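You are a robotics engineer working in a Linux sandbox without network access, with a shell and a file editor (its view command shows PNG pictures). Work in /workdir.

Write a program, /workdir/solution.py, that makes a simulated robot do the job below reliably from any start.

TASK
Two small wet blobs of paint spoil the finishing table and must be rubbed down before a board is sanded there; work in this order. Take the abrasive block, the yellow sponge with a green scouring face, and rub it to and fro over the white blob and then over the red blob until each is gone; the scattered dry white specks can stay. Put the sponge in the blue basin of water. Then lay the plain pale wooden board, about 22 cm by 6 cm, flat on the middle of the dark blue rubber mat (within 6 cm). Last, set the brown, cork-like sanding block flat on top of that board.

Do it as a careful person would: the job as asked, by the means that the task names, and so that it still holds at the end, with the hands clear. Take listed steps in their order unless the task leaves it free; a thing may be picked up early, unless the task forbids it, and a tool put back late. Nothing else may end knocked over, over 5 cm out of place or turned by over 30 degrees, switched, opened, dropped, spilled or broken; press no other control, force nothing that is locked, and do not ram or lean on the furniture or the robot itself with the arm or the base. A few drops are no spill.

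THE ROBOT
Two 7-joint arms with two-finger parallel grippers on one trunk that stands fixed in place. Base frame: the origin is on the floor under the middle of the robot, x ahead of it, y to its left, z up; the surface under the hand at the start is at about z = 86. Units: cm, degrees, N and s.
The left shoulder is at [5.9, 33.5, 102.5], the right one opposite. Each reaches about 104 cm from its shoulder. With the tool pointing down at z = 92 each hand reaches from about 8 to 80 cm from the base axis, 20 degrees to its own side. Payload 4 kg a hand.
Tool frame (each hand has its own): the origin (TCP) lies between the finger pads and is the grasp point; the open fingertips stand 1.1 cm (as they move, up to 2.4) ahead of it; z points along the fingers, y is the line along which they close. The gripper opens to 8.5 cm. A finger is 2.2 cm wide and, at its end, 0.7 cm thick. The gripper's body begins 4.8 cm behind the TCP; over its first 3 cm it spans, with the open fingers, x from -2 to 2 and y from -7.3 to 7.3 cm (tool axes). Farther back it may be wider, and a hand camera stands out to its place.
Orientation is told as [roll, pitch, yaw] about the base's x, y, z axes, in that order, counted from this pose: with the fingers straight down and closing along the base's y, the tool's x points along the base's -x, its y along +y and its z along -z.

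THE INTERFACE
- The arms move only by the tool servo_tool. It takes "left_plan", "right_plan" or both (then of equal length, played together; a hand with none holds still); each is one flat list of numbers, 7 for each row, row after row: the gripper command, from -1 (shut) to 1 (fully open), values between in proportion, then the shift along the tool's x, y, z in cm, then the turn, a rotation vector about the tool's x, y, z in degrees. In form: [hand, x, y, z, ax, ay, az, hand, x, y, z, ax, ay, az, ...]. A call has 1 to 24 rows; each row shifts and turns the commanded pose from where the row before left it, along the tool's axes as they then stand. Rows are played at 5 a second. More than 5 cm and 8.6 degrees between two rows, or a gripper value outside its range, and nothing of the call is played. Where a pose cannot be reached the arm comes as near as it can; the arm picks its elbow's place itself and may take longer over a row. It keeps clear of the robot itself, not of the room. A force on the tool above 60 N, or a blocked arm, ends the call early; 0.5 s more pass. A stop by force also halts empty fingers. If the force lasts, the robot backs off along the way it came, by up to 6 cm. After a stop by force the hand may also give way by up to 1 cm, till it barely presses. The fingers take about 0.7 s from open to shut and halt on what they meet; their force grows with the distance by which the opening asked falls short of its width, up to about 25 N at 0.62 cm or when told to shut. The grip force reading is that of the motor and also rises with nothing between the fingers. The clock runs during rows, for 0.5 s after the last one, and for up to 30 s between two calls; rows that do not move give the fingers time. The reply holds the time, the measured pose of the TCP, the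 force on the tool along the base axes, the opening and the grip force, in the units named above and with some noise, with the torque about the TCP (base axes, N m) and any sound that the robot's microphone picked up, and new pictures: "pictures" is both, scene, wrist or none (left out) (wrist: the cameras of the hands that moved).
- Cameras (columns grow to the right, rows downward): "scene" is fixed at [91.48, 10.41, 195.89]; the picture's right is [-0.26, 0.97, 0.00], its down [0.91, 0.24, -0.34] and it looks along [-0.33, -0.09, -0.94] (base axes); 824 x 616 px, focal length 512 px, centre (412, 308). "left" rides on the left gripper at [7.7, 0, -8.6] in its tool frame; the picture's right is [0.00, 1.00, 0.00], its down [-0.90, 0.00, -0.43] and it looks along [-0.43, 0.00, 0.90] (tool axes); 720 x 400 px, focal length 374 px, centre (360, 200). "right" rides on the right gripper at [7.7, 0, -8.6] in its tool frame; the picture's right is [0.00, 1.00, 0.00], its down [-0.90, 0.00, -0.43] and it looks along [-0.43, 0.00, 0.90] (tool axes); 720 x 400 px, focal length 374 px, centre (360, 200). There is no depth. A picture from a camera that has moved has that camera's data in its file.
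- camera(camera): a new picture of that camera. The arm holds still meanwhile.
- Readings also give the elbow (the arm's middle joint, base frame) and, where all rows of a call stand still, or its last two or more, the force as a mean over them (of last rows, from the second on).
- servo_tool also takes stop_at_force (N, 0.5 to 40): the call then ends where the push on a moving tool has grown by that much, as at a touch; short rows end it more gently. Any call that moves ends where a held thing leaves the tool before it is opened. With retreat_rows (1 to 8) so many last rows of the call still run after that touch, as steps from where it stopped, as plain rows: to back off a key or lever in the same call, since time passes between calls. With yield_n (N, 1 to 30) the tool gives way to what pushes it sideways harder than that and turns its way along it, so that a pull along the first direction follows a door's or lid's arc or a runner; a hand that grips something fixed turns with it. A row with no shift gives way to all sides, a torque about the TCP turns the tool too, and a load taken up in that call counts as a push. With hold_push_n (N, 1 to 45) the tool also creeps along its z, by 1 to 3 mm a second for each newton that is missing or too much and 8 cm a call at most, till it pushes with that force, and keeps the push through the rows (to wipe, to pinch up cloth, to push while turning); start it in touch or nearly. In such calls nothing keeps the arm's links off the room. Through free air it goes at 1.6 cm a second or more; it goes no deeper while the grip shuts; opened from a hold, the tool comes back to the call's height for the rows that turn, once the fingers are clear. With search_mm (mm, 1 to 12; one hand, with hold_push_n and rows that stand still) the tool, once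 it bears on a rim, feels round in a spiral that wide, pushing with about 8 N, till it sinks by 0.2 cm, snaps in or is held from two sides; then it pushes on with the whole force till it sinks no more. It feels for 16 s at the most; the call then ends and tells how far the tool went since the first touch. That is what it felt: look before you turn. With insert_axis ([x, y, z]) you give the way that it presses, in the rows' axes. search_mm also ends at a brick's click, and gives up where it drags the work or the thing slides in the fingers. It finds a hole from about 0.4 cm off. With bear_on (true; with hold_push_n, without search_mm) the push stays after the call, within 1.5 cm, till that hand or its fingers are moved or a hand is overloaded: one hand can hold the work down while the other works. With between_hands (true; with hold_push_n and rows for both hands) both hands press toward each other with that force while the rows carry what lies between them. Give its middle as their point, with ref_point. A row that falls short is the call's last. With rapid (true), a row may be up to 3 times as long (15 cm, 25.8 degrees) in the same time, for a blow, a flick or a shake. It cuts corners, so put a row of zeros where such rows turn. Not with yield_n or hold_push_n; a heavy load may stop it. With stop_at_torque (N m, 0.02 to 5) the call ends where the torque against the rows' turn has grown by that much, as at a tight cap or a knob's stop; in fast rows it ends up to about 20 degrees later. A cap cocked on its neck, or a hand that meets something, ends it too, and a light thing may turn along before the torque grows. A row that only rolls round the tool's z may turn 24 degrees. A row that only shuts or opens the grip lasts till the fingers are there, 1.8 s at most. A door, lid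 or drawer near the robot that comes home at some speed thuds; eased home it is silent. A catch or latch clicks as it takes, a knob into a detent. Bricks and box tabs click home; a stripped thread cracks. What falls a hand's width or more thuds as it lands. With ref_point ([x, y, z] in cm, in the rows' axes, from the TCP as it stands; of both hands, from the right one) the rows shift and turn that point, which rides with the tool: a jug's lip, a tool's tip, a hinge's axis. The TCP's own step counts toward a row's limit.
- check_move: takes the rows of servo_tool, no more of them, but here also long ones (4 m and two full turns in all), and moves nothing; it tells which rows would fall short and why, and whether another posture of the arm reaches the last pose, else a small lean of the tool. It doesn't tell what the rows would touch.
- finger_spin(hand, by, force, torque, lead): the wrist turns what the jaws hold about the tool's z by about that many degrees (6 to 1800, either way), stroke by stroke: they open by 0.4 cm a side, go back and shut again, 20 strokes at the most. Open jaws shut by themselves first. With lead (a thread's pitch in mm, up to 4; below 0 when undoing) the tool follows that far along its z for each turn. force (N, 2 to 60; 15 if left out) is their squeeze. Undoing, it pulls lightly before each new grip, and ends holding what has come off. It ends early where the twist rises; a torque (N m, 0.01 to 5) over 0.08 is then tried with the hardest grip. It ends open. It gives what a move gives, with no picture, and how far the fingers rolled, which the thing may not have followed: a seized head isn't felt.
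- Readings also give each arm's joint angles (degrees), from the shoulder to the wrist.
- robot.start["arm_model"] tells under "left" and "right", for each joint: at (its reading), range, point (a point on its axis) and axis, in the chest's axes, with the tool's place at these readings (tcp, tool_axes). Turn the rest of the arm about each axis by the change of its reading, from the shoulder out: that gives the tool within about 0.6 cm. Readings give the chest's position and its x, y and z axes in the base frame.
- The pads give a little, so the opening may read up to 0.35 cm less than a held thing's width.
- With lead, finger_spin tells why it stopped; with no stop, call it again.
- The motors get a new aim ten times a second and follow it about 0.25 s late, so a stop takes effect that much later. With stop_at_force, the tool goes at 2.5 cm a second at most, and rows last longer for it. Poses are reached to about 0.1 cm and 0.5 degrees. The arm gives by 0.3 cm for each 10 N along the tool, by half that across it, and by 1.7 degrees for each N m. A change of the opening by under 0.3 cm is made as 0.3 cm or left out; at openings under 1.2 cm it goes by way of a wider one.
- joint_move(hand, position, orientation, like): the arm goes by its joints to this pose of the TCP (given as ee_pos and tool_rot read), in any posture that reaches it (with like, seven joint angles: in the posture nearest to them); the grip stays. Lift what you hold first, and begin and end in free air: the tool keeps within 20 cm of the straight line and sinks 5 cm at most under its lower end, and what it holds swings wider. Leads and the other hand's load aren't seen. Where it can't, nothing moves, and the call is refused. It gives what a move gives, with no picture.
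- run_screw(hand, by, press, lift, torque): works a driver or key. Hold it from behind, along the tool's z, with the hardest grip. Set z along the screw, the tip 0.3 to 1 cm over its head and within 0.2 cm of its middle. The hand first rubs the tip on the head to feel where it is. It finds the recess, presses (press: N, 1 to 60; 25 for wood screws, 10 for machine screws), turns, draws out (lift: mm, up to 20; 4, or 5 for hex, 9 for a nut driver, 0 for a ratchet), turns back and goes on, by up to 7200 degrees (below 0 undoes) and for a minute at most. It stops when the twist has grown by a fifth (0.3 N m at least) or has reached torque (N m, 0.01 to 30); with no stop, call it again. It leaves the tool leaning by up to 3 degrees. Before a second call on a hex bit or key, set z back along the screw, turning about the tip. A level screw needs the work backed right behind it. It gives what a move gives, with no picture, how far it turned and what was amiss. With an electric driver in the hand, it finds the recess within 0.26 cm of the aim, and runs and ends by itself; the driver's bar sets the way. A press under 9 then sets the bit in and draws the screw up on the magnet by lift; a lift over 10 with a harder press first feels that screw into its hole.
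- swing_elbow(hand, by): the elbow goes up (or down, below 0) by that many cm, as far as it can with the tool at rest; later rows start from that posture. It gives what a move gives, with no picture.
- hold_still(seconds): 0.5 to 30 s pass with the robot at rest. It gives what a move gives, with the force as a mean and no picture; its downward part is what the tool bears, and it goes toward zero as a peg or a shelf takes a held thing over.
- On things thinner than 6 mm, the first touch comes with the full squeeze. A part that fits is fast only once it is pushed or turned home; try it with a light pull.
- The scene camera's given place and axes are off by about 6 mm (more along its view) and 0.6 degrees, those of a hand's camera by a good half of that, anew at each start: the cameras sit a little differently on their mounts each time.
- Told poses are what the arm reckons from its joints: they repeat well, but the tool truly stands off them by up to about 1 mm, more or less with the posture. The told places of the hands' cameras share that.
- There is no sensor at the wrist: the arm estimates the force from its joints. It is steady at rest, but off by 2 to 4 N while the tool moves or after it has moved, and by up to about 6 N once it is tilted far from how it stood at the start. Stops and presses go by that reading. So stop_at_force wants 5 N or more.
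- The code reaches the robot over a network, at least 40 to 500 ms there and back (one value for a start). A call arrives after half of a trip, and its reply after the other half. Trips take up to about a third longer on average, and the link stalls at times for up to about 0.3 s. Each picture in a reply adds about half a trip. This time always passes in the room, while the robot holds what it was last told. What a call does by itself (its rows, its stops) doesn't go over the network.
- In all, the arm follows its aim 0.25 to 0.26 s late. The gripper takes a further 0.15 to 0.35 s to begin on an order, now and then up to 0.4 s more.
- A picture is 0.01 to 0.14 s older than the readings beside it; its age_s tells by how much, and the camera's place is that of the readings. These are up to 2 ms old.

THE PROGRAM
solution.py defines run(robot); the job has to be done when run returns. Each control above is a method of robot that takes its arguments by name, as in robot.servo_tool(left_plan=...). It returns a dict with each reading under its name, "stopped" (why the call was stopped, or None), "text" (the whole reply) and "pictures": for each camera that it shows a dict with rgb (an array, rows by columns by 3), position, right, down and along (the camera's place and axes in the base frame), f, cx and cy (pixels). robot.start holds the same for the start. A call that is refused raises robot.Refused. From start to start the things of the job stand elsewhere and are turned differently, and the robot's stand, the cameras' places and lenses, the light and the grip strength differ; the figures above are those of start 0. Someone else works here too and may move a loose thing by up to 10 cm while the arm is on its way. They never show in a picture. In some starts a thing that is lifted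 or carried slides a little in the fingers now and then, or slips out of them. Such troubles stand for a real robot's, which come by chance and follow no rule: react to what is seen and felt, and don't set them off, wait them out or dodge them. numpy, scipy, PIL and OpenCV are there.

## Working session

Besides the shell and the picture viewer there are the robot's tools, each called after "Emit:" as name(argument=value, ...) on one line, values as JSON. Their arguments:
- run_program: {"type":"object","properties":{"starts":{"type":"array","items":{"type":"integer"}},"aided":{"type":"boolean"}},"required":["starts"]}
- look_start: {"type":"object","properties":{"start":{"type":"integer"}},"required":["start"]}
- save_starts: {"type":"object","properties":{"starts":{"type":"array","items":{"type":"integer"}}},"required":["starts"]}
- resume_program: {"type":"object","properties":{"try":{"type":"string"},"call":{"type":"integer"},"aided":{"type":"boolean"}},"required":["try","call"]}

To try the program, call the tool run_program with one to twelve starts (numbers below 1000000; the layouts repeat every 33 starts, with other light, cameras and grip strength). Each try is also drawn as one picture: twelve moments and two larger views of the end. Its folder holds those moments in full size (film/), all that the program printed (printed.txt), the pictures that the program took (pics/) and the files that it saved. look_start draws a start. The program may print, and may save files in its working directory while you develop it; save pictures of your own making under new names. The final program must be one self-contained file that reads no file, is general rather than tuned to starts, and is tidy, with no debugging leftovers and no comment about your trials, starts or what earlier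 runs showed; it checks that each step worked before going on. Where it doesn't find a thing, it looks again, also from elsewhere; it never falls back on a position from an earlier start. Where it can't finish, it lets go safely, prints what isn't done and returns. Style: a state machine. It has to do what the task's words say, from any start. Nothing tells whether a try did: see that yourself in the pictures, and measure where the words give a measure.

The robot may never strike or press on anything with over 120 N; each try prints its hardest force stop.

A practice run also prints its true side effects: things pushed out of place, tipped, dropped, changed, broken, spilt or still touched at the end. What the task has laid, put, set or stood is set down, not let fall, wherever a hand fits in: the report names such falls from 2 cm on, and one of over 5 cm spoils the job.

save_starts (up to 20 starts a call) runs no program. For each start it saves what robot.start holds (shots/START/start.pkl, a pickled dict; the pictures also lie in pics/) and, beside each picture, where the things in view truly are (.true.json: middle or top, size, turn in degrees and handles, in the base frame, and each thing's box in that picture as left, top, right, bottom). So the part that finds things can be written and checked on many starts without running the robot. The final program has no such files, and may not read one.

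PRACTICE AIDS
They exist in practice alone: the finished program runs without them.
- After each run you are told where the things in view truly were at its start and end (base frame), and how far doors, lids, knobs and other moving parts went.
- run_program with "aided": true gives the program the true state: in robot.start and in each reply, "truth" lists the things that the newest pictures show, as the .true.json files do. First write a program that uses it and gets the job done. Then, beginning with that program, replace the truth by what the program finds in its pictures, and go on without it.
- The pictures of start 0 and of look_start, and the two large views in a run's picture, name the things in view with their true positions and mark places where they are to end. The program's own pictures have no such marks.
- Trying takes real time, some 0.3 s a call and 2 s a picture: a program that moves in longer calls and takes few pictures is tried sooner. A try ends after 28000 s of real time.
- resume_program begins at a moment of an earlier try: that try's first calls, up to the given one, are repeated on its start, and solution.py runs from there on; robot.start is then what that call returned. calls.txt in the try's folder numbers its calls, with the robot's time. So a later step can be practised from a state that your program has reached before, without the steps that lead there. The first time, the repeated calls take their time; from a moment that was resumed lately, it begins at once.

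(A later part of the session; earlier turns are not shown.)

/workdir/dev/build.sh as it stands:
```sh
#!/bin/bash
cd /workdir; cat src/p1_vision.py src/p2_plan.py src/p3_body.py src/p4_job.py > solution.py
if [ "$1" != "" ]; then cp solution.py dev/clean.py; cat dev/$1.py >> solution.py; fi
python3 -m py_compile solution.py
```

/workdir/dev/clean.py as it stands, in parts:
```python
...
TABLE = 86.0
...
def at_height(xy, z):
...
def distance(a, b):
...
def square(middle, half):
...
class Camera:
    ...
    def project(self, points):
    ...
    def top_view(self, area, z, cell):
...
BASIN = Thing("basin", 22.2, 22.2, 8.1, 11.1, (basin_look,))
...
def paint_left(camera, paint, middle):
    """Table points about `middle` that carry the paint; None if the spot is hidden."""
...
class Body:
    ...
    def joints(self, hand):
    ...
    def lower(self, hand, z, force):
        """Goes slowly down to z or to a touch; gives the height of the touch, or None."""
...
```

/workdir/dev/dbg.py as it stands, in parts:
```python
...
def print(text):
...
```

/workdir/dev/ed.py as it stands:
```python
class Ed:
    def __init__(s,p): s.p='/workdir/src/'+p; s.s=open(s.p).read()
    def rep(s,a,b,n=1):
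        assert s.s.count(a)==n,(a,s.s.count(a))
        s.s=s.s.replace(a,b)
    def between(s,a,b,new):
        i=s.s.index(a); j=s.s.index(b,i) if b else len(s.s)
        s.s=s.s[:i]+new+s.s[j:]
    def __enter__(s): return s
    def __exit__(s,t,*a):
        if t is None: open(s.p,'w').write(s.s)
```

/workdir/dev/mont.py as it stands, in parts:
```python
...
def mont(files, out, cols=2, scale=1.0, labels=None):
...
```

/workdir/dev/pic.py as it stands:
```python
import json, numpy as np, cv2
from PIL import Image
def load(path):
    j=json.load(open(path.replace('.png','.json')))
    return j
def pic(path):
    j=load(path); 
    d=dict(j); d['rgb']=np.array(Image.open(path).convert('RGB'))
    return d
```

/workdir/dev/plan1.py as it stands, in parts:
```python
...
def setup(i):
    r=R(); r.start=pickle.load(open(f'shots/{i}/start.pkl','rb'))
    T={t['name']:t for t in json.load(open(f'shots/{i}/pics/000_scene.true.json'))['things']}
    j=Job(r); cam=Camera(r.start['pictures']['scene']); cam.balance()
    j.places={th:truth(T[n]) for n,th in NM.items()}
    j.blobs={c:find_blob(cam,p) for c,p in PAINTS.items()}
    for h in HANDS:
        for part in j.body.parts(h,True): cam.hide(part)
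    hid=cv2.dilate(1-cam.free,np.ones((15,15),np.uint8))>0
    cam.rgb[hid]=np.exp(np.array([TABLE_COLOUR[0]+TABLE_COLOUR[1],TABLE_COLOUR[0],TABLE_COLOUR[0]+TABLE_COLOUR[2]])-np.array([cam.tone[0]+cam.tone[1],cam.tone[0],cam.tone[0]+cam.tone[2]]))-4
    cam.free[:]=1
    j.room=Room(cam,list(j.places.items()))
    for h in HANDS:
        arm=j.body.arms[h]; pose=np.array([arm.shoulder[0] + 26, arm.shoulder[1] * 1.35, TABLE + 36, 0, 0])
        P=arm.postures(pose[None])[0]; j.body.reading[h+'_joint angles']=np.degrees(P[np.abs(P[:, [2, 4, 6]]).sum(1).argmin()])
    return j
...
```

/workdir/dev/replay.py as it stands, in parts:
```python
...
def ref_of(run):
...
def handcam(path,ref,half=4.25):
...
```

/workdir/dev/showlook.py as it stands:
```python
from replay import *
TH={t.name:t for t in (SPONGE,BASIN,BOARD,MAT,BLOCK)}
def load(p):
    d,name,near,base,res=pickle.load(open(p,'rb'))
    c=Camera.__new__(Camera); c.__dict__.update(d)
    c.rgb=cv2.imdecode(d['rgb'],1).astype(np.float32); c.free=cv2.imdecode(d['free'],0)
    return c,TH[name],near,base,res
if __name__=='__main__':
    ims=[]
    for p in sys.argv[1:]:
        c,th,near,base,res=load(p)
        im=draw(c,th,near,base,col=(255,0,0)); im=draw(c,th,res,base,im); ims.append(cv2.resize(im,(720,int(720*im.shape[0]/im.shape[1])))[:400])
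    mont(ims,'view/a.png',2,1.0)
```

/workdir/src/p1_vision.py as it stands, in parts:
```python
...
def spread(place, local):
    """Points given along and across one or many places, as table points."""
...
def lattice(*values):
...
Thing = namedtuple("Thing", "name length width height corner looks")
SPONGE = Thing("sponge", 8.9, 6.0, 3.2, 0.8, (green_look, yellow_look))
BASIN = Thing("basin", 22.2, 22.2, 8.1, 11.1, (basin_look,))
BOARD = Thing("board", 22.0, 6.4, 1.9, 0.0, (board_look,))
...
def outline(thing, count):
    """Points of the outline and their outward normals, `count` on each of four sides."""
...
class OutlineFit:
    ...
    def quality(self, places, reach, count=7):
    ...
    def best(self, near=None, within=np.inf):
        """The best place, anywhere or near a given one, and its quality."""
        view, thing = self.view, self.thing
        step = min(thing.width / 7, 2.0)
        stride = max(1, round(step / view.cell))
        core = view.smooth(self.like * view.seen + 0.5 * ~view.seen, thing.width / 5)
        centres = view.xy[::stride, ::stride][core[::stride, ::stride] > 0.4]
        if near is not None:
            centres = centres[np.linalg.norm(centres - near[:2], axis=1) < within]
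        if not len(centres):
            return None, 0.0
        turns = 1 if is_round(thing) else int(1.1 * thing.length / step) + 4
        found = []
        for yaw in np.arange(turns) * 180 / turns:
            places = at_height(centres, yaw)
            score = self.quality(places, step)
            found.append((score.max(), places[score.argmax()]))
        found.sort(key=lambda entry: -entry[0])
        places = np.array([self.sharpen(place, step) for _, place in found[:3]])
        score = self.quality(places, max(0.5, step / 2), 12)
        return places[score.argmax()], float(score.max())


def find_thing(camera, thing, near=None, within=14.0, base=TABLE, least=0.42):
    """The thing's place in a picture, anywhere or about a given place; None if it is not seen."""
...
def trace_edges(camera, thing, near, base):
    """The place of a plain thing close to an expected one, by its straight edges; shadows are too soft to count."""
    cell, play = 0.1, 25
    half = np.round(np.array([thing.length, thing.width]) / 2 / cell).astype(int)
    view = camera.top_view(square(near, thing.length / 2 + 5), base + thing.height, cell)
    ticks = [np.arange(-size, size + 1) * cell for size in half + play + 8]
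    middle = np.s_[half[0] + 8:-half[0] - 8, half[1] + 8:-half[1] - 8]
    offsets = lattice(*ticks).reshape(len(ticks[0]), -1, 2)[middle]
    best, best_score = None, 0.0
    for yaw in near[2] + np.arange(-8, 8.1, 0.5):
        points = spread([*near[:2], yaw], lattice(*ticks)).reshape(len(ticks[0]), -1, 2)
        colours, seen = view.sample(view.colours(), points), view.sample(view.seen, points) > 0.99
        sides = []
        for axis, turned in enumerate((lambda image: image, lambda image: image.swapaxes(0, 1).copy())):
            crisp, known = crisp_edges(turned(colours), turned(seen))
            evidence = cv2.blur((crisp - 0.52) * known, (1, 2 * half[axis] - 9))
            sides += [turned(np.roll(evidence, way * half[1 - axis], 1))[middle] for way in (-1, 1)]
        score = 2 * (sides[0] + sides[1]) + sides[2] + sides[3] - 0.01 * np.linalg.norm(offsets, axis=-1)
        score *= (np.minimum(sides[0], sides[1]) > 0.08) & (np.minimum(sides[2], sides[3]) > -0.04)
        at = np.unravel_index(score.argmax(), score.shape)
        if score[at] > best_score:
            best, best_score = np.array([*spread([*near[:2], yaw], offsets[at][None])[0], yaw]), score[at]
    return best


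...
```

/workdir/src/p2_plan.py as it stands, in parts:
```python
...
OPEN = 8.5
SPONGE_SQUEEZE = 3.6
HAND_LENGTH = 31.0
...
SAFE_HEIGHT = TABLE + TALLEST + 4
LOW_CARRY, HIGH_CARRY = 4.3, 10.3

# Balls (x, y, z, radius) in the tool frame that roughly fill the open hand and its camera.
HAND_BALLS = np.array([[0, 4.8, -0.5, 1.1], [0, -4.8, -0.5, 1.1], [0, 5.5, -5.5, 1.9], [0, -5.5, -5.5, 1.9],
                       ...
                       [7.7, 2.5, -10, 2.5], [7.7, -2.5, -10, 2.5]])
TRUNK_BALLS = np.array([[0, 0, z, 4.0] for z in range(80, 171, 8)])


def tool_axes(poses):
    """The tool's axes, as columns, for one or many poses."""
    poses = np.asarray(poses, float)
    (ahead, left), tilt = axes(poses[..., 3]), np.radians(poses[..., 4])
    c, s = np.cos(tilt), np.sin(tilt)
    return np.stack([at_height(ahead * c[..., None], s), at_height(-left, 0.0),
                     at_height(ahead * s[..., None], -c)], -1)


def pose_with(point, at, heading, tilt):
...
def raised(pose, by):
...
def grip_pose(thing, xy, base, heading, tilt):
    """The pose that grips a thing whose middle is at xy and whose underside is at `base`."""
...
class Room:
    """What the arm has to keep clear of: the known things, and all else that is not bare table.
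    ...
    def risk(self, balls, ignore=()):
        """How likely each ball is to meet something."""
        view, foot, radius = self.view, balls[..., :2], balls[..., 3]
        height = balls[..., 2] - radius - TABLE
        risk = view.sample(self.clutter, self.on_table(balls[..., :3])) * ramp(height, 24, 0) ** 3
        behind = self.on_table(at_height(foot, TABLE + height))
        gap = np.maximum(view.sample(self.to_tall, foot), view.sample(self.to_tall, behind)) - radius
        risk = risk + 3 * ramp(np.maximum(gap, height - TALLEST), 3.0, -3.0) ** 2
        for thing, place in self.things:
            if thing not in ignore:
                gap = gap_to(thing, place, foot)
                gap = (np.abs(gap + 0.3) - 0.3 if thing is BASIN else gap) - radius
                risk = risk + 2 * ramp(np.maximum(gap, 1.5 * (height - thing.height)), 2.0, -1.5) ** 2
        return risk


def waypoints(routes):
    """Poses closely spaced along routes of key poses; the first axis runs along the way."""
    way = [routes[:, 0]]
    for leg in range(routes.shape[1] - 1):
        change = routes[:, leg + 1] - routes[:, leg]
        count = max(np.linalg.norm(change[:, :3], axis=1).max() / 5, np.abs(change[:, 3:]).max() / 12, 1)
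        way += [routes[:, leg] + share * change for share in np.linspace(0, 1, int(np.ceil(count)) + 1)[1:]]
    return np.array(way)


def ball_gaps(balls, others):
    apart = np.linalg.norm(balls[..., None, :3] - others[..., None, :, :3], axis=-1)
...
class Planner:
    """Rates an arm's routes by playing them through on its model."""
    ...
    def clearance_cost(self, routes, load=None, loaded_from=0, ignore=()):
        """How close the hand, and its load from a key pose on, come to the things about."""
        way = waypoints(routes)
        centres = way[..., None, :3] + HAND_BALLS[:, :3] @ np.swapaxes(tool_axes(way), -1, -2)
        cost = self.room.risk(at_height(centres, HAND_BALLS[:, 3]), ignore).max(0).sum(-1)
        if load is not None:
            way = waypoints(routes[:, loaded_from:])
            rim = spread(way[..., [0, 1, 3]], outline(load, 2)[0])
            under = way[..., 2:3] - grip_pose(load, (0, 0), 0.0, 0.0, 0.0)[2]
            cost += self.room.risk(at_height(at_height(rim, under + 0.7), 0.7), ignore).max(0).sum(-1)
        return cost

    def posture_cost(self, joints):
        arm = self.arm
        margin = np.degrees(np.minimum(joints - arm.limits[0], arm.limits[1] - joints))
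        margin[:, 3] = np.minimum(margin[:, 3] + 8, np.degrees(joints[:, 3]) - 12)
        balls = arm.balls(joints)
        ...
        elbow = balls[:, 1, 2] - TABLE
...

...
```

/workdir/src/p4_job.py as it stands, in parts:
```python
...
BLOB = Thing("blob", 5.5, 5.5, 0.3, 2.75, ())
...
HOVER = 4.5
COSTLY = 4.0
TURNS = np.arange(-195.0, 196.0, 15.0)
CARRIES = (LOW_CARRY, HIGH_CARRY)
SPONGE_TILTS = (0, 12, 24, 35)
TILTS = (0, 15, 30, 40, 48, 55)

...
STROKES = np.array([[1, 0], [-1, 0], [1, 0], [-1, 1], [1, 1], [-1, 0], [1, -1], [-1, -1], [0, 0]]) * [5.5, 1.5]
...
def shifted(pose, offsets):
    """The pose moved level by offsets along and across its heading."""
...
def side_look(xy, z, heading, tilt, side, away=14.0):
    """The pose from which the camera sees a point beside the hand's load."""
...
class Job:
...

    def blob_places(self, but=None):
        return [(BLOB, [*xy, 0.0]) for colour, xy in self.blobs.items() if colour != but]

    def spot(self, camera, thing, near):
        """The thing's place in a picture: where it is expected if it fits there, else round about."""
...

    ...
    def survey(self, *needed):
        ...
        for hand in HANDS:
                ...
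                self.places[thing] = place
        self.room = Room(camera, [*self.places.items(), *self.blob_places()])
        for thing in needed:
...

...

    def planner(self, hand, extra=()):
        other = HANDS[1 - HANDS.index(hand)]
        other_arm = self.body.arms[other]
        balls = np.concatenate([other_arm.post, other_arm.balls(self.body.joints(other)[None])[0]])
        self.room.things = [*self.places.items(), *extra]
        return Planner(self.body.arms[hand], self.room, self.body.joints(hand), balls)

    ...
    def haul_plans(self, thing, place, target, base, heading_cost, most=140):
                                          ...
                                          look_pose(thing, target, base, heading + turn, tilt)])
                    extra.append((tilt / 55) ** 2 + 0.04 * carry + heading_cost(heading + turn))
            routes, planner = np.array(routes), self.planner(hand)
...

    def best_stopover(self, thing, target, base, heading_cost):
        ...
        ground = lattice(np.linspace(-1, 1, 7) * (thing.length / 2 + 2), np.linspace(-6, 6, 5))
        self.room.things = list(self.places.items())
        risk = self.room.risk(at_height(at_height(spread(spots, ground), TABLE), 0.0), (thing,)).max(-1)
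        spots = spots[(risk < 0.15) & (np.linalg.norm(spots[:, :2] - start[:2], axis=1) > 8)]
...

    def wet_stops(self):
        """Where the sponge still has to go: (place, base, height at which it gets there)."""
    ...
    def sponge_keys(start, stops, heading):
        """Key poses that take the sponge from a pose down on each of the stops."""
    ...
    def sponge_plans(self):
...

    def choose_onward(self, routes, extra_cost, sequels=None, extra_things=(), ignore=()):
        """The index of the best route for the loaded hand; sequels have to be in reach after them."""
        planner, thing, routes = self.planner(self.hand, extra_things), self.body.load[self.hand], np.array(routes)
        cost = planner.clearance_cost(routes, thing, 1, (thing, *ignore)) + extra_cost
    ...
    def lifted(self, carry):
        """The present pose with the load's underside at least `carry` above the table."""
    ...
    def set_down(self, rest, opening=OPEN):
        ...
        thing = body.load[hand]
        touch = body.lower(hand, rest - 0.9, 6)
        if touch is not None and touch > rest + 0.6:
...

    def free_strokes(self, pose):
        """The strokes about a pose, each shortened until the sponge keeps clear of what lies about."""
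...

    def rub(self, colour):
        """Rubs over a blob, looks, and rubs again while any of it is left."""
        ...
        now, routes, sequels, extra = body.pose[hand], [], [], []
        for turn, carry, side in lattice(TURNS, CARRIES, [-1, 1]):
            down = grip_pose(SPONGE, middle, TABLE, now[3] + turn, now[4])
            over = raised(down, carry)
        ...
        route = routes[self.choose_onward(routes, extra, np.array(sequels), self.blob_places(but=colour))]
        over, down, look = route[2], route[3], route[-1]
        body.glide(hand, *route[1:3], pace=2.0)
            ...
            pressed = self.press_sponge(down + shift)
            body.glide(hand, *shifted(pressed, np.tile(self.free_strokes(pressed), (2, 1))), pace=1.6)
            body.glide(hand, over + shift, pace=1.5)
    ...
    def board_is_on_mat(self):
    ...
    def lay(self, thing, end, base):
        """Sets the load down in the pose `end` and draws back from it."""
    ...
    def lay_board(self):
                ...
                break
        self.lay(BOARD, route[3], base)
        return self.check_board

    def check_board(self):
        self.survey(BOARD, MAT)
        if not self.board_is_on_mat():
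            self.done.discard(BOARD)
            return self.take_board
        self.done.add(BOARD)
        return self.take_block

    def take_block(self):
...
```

```bash
cd /workdir && ls runs/014_start8/pics | grep png | tr '\n' ' '; cat > dev/t10.py <<'E'
from replay import *
run=sys.argv[1]; ref=ref_of(run); ims=[]
mid=np.array(eval(sys.argv[2]))
for p in sys.argv[3:]:
    c=handcam(glob.glob(f'{run}/pics/{p}_*.png')[0],ref,2.0)
    v=c.top_view(square(mid,13),TABLE,0.05)
    px=c.project(at_height(v.xy,TABLE)).astype(np.float32)
    im=cv2.remap(c.rgb,px,None,cv2.INTER_LINEAR).astype(np.uint8)[...,::-1].copy()
    for paint in (red_paint,):
        pts=paint_left(c,paint,mid)
        if pts is not None:
            print(p,len(pts),pts[:3])
            for q in pts[:50]: cv2.circle(im,tuple(((q-v.origin)/0.05)[::-1].astype(int).tolist()),12,(255,0,0),1)
    ims.append(im)
mont(ims,'view/a.png',3,1.0)
E
python3 - <<'E'
import sys; sys.path.insert(0,'dev')
from plan1 import *
np.set_printoptions(precision=1)
for i in (7,8,10,17): j=setup(i); print(i,j.blobs,j.places[BASIN],distance(j.blobs['white'],j.places[BASIN])-11.1)
E
```

```text
000_left.png 000_right.png 000_scene.png 007_scene.png 012_left.png 016_scene.png 020_left.png 023_left.png 030_scene.png 051_left.png 069_left.png 070_scene.png 092_left.png 110_left.png 126_left.png 145_left.png 146_scene.png 149_left.png 160_scene.png 161_scene.png 164_right.png 167_right.png 173_scene.png 176_scene.png 183_scene.png 184_scene.png 187_right.png 189_right.png 196_scene.png 202_scene.png 203_scene.png 206_right.png 208_right.png 215_scene.png 218_right.png 226_scene.png Traceback (most recent call last):
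  File "<stdin>", line 4, in <module>
TypeError: print() takes 1 positional argument but 4 were given
```

```bash
cd /workdir && dev/build.sh && python3 - <<'E'
import sys; sys.path.insert(0,'dev')
from plan1 import *
np.set_printoptions(precision=1)
for i in (7,8,10,17): j=setup(i); print(i,j.blobs,j.places[BASIN],distance(j.blobs['white'],j.places[BASIN])-11.1)
print([ (i,round(min(distance(b,j.places[BASIN]) for b in j.blobs.values() if b is not None)-11.1,1)) for i in range(33) for j in [setup(i)]])
E
sed -i "s#ref=ref_of(run)#ref=ref_of(run)#" dev/t10.py; python3 dev/t10.py runs/014_start8 "[50.5,-2]" 012 069 092 110 126 145
```

```text
7 {'white': array([47.3,  4.4]), 'red': array([51.2, -8.7])} [ 63.1  10.1 -90. ] 5.739525743941156
8 {'white': array([44.3, 11.5]), 'red': array([48.3, -1.7])} [ 67.   33.5 -94. ] 20.540652881754816
10 {'white': array([45.7, 10.3]), 'red': array([49.6, -2.8])} [65.2 23.2 -4. ] 12.294257423010384
17 {'white': array([50.5,  9.2]), 'red': array([54.4, -3.8])} [70.5 27.6 87. ] 16.079369089076465
[(0, 12.2), (1, 14.7), (2, 12.5), (3, 18.7), (4, 10.8), (5, 16.5), (6, 14.9), (7, 5.7), (8, 20.5), (9, 12.1), (10, 12.3), (11, 12.0), (12, 17.5), (13, 17.9), (14, 14.1), (15, 13.6), (16, 13.8), (17, 16.1), (18, 17.8), (19, 14.2), (20, 13.0), (21, 14.1), (22, 15.9), (23, 11.5), (24, 16.3), (25, 16.1), (26, 15.1), (27, 10.6), (28, 19.0), (29, 15.5), (30, 15.4), (31, 16.6), (32, 17.0)]
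012 1910 [[48.   -3.73]
 [48.   -3.66]
 [48.   -3.59]]
092 7 [[49.89 -4.15]
 [49.89 -4.08]
 [49.89 -4.01]]
110 6 [[50.03 -4.15]
 [50.03 -4.08]
 [50.1  -4.15]]
126 4 [[50.8  -3.73]
 [50.8  -3.66]
 [50.87 -3.73]]
145 0 []
```

View /workdir/view/a.png

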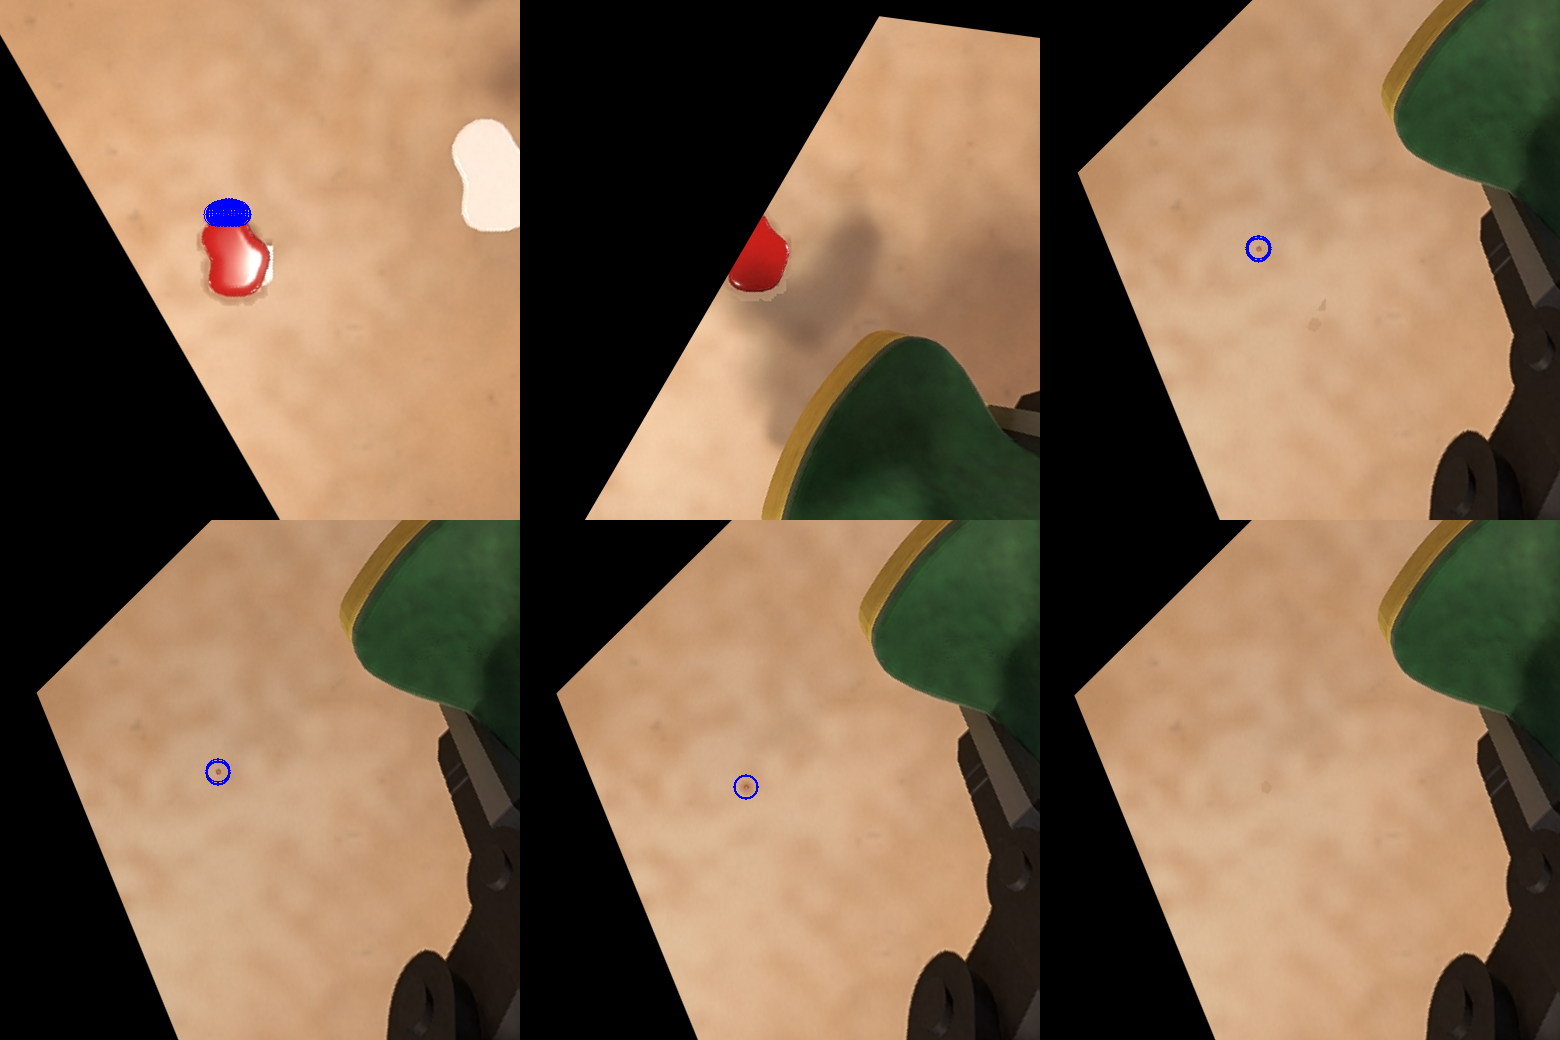

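```bash
cd /workdir && cat > dev/e1.py <<'E'
import sys; sys.path.insert(0,'dev')
from ed import Ed
with Ed('p1_vision.py') as e:
    e.rep('Thing("sponge", 8.9, 6.0, 3.2, 0.8,','Thing("sponge", 9.4, 6.3, 3.2, 0.8,')
    e.rep('score = self.quality(places, max(0.5, step / 2), 12)','score = self.quality(places, max(0.6, step / 2), 12)')
    e.rep('''            sides += [turned(''','''            evidence = (evidence + 3 * cv2.dilate(evidence, np.ones((1, 3 + 4 * axis), np.uint8))) / 4
            sides += [turned(''')
    e.rep('- 0.01 * np.linalg.norm(offsets, axis=-1)','- 0.04 * np.linalg.norm(offsets, axis=-1)')
with Ed('p2_plan.py') as e:
    e.between('# Balls (x, y, z, radius)','def tool_axes','''TRUNK_BALLS = np.array([[0, 0, z, 4.0] for z in range(80, 171, 8)])


def hand_balls(opening):
    """Balls (x, y, z, radius) in the tool frame that roughly fill the hand and its camera."""
    tip, knuckle = opening / 2 + 0.55, 0.3 * opening + 3.0
    return np.array([[0, tip, -0.5, 1.1], [0, -tip, -0.5, 1.1], [0, knuckle, -5.5, 1.9], [0, -knuckle, -5.5, 1.9],
                     [0, 0, -10, 4.0], [0, 0, -17, 4.7], [0, 0, -24, 4.7], [0, 0, -HAND_LENGTH, 6.0],
                     [7.7, 2.5, -10, 2.5], [7.7, -2.5, -10, 2.5]])


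''')
    e.rep('''LOW_CARRY, HIGH_CARRY = 4.3, 10.3

TRUNK''','''LOW_CARRY, HIGH_CARRY = 4.3, 10.3
TRUNK''')
    e.rep('''        return risk


def waypoints''','''        return risk

    def hand_risk(self, poses, opening, ignore):
        balls = hand_balls(opening)
        centres = poses[..., None, :3] + balls[:, :3] @ np.swapaxes(tool_axes(poses), -1, -2)
        return self.risk(at_height(centres, balls[:, 3]), ignore)

    def load_risk(self, poses, load, ignore, count=2):
        rim = spread(poses[..., [0, 1, 3]], outline(load, count)[0])
        under = poses[..., 2:3] - grip_pose(load, (0, 0), 0.0, 0.0, 0.0)[2]
        return self.risk(at_height(at_height(rim, under + 0.7), 0.7), ignore)


def waypoints''')
    e.between('''        way = waypoints(routes)
        centres''','''    def posture_cost''','''        opening = SPONGE_SQUEEZE if load is SPONGE else OPEN
        cost = self.room.hand_risk(waypoints(routes), opening, ignore).max(0).sum(-1)
        if load is not None:
            cost += self.room.load_risk(waypoints(routes[:, loaded_from:]), load, ignore).max(0).sum(-1)
        return cost

''')
with Ed('p4_job.py') as e:
    e.rep('''CARRIES = (LOW_CARRY, HIGH_CARRY)
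''','''CARRIES = (LOW_CARRY, HIGH_CARRY)
HEIGHT_COST = 0.12
''')
    e.rep('0.04 * carry','HEIGHT_COST * carry',4)
    e.rep('COSTLY = 4.0','COSTLY = 4.4')
    e.rep('''    def planner(self, hand, extra=()):
''','''    def room_now(self, rubbing=None):
        """The room with the things where they were last seen, and the blobs but the one being rubbed."""
        blobs = [(BLOB, [*xy, 0.0]) for colour, xy in self.blobs.items() if colour != rubbing]
        self.room.things = [*self.places.items(), *(blobs if rubbing else ())]
        return self.room

    def planner(self, hand, rubbing=None):
''')
    e.rep('''        self.room.things = [*self.places.items(), *extra]
        return Planner(self.body.arms[hand], self.room, self.body.joints(hand), balls)''','''        return Planner(self.body.arms[hand], self.room_now(rubbing), self.body.joints(hand), balls)''')
    e.between('    def blob_places','    def spot(','')
    e.rep('self.room = Room(camera, [*self.places.items(), *self.blob_places()])','self.room = Room(camera, [*self.places.items(), *((BLOB, [*xy, 0.0]) for xy in self.blobs.values())])')
    e.rep('''        self.room.things = list(self.places.items())
        risk = self.room.risk(''','''        risk = self.room_now().risk(''')
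    e.rep('sequels=None, extra_things=(), ignore=()','sequels=None, rubbing=None, ignore=()')
    e.rep('self.planner(self.hand, extra_things)','self.planner(self.hand, rubbing)')
    e.between('    def free_strokes','    def rub(','''    def free_strokes(self, pose, colour):
        """The strokes about a pose, each shortened until sponge and hand keep clear of what lies about."""
        room, ends = self.room_now(colour), STROKES[:, None] * np.linspace(1, 0, 9)[:, None]
        poses = np.array(shifted(pose, ends.reshape(-1, 2)))
        risk = np.maximum(room.load_risk(poses, SPONGE, (SPONGE,), 4).max(-1),
                          room.hand_risk(poses, SPONGE_SQUEEZE, (SPONGE,)).max(-1)).reshape(ends.shape[:2])
        clear = risk < np.maximum(0.16, risk[:, -1:] + 0.01)
        return ends[np.arange(len(ends)), clear.argmax(1)]

''')
    e.between('''        for turn, carry, side in lattice(TURNS, CARRIES, [-1, 1]):
            down = grip_pose(SPONGE, middle''','''        over, down, look = route[2]''','''        for turn in TURNS:
            down = grip_pose(SPONGE, middle, TABLE, now[3] + turn, now[4])
            strokes = self.free_strokes(down, colour)
            for carry, side in lattice(CARRIES, [-1, 1]):
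                over = raised(down, carry)
                routes.append([now, self.lifted(carry), over, down, *shifted(down, strokes[[3, 4, 6, 7]]), down, over,
                               side_look(middle, TABLE, *down[3:], side)])
                sequels.append(self.sponge_keys(routes[-1][-1], self.wet_stops()[1:], down[3]))
                extra.append(HEIGHT_COST * carry + 4 * (1 - np.abs(strokes).sum() / np.abs(STROKES).sum()))
        route = routes[self.choose_onward(routes, extra, np.array(sequels), colour)]
''')
    e.rep('self.free_strokes(pressed)','self.free_strokes(pressed, colour)')
    e.rep('touch = body.lower(hand, rest - 0.9, 6)','touch = body.lower(hand, rest - (0.9 if thing is SPONGE else 1.6), 6)')
    e.rep('''        self.lay(BOARD, route[3], base)
''','''        self.lay(BOARD, route[3], base)
        self.done.add(BOARD)
''')
    e.rep('''        if not self.board_is_on_mat():
            self.done.discard(BOARD)
            return self.take_board
        self.done.add(BOARD)
        return self.take_block
''','''        if BOARD in self.done and self.board_is_on_mat():
            return self.take_block
        self.done.discard(BOARD)
        return self.take_board
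''')
E
python3 dev/e1.py && dev/build.sh && cat > dev/t11.py <<'E'
import sys; sys.path.insert(0,'dev')
from plan1 import *
np.set_printoptions(precision=1)
for i in map(int,sys.argv[1:]):
    j=setup(i); p=min(j.sponge_plans(),key=lambda p:p.cost)
    out=[]
    for col in ('white','red'):
        f=[np.abs(j.free_strokes(grip_pose(SPONGE,j.blobs[col],TABLE,h,p.route[0,4]),col)).sum()/np.abs(STROKES).sum() for h in range(0,360,30)]
        r=[j.room.hand_risk(grip_pose(SPONGE,j.blobs[col],TABLE,h,p.route[0,4])[None],3.6,(SPONGE,)).sum()+j.room.load_risk(grip_pose(SPONGE,j.blobs[col],TABLE,h,p.route[0,4])[None],SPONGE,(SPONGE,)).sum() for h in range(0,360,30)]
        print(i,col,np.array(f),np.array(r) if max(r)>0.2 else '')
        j.blobs.pop(col)
E
python3 dev/t11.py 7 0 10 13 17 21 24 28
cat > dev/t12.py <<'E'
from showlook import *
bad=0;n=0
for p in sorted(glob.glob('runs/01[34]_*/look_*.pkl')):
    c,th,near,base,res=load(p)
    if not c.is_close: continue
    if th is BOARD: new=trace_edges(c,th,near,base)
    else: new=find_thing(c,th,near,2.5,base,0.55)
    n+=1
    if (new is None) or (res is None) or distance(new,res)>0.5: print(p,near,res,new)
print(n)
E
python3 dev/t12.py
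```

```text
7 white [0.2 0.2 0.1 0.2 0.8 0.1 0.2 0.2 0.1 0.2 0.8 0.1] [3.4 3.4 3.4 3.2 3.4 3.4 3.4 3.3 3.4 3.3 3.4 3.4]
7 red [0.3 0.1 0.  0.  0.2 0.3 0.3 0.1 0.  0.  0.2 0.3] [2.1 2.1 2.  2.  2.1 2.2 2.1 2.  1.9 2.  2.1 2.2]
0 white [0.1 0.  0.2 0.3 0.2 0.2 0.1 0.  0.2 0.3 0.2 0.2] [2.7 2.8 2.7 2.7 2.6 2.5 2.5 2.7 2.7 2.7 2.6 2.6]
0 red [0.  0.  0.2 0.3 0.3 0.1 0.  0.  0.2 0.3 0.3 0.1] [1.9 1.9 2.  2.1 2.1 1.9 1.8 1.8 1.9 2.1 2.1 1.9]
10 white [0.1 0.2 0.2 0.2 0.2 0.  0.1 0.2 0.2 0.2 0.2 0. ] [2.5 2.6 2.5 2.5 2.3 2.2 2.4 2.6 2.5 2.5 2.3 2.3]
10 red [0.1 0.1 0.3 0.3 0.2 0.  0.1 0.1 0.3 0.3 0.2 0. ] [1.9 2.  2.2 2.2 2.  1.9 1.9 2.  2.1 2.1 1.9 1.9]
13 white [0.2 0.1 0.2 0.1 0.2 0.1 0.1 0.1 0.1 0.2 0.2 0.2] [2.7 2.7 2.7 2.7 2.8 2.9 2.8 2.8 2.8 2.7 2.6 2.6]
13 red [0.1 0.1 0.1 0.2 0.3 0.1 0.  0.1 0.2 0.3 0.2 0. ] [2.  2.  1.9 2.  2.2 2.5 2.4 2.4 2.2 2.1 2.  2. ]
17 white [0.1 0.2 0.2 0.1 0.1 0.1 0.1 0.2 0.2 0.1 0.2 0.2] [2.3 2.3 2.4 2.5 2.5 2.5 2.5 2.4 2.3 2.2 2.2 2.2]
17 red [0.  0.1 0.2 0.2 0.2 0.2 0.1 0.1 0.2 0.2 0.2 0.1] [1.9 1.9 2.  2.  2.1 2.1 2.1 2.1 2.1 2.  1.9 1.9]
21 white [0.2 0.1 0.1 0.2 0.  0.2 0.2 0.2 0.1 0.  0.1 0.2] [2.6 2.5 2.4 2.4 2.3 2.5 2.6 2.7 2.7 2.7 2.7 2.7]
21 red [0.2 0.1 0.  0.1 0.1 0.2 0.3 0.3 0.1 0.  0.2 0.3] [2.1 2.  1.9 1.9 1.9 2.  2.1 2.1 2.1 2.  2.1 2.1]
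24 white [0.1 0.1 0.1 0.  0.  0.2 0.1 0.1 0.  0.1 0.  0. ] [2.9 2.9 2.8 2.8 2.7 2.7 2.8 2.8 2.7 2.7 2.7 2.8]
24 red [0.2 0.1 0.1 0.1 0.1 0.1 0.2 0.2 0.  0.1 0.1 0.2] [2.  1.9 1.8 1.8 1.8 1.8 1.8 1.9 1.9 2.  2.  2. ]
28 white [0.1 0.1 0.1 0.1 0.1 0.1 0.1 0.1 0.2 0.1 0.  0. ] [2.4 2.4 2.3 2.3 2.3 2.5 2.6 2.6 2.5 2.4 2.3 2.4]
28 red [0.1 0.1 0.1 0.  0.2 0.1 0.1 0.1 0.1 0.1 0.1 0.1] [2.  2.  2.  2.  2.  2.  2.  2.  1.9 1.9 1.9 1.9]
runs/014_start17/look_016_ponge.pkl [ 38.63   0.39 -16.92] None [ 39.08   0.33 -16.82]
runs/014_start17/look_026_ponge.pkl [ 39.58   0.78 163.3 ] None [ 39.15   0.83 -16.66]
runs/014_start17/look_036_ponge.pkl [ 39.28   0.18 162.94] [ 38.58   0.17 162.96] [ 39.08   0.32 163.09]
runs/014_start17/look_121_board.pkl [ 62.29 -30.    72.65] None None
runs/014_start18/look_135_block.pkl [ 33.42  -1.79 118.95] [ 40.64   2.01 121.54] None
159
```

```bash
cd /workdir && sed -i 's/j.room=Room(cam,list(j.places.items()))/j.room=Room(cam,[*j.places.items(),*((BLOB,[*xy,0.]) for xy in j.blobs.values() if xy is not None)])/' dev/plan1.py && python3 dev/t11.py 7 0 10 13 17 21 24 28
```

```text
7 white [0.5 0.5 0.4 0.6 0.6 0.5 0.5 0.5 0.4 0.6 0.6 0.5] [0.9 0.8 0.9 0.7 0.8 0.8 0.9 0.8 0.9 0.7 0.8 0.8]
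7 red [0.7 0.8 0.9 1.  0.9 0.7 0.7 0.8 0.9 1.  0.9 0.7] 
0 white [1.  1.  1.  0.9 0.9 1.  1.  1.  1.  0.9 0.9 1. ] 
0 red [1.  0.9 1.  1.  1.  1.  1.  0.9 1.  1.  1.  1. ] 
10 white [1.  1.  1.  0.9 0.9 1.  1.  1.  1.  0.9 0.9 1. ] 
10 red [1.  1.  1.  0.9 0.9 1.  1.  1.  1.  0.9 0.9 1. ] 
13 white [0.8 0.9 1.  0.9 0.9 0.8 0.8 0.9 1.  0.9 0.9 0.9] 
13 red [0.5 0.5 0.5 0.9 0.6 0.5 0.5 0.5 0.5 0.9 0.6 0.5] [0.1 0.2 0.  0.  0.1 0.4 0.3 0.4 0.1 0.  0.  0.2]
17 white [1.  1.  0.8 0.5 0.5 0.8 1.  1.  0.8 0.5 0.5 0.8] 
17 red [1. 1. 1. 1. 1. 1. 1. 1. 1. 1. 1. 1.] 
21 white [1.  1.  1.  0.9 0.9 1.  1.  1.  1.  0.9 0.9 1. ] 
21 red [0.9 0.9 0.8 0.8 0.8 0.9 0.8 0.8 0.8 0.8 0.8 0.9] 
24 white [1.  1.  1.  0.9 0.8 1.  1.  1.  1.  0.9 0.9 1. ] 
24 red [0.9 1.  1.  1.  1.  0.9 0.9 0.9 1.  1.  1.  0.9] 
28 white [0.5 0.5 0.6 0.8 0.9 0.6 0.5 0.5 0.5 0.8 0.8 0.7] [0.  0.  0.  0.  0.  0.2 0.2 0.3 0.1 0.  0.  0. ]
28 red [1.  0.9 0.7 0.7 0.7 0.8 1.  0.8 0.6 0.6 0.6 0.8] 
```

```bash
cd /workdir && dev/build.sh dbg
```

```text
(no output)
```

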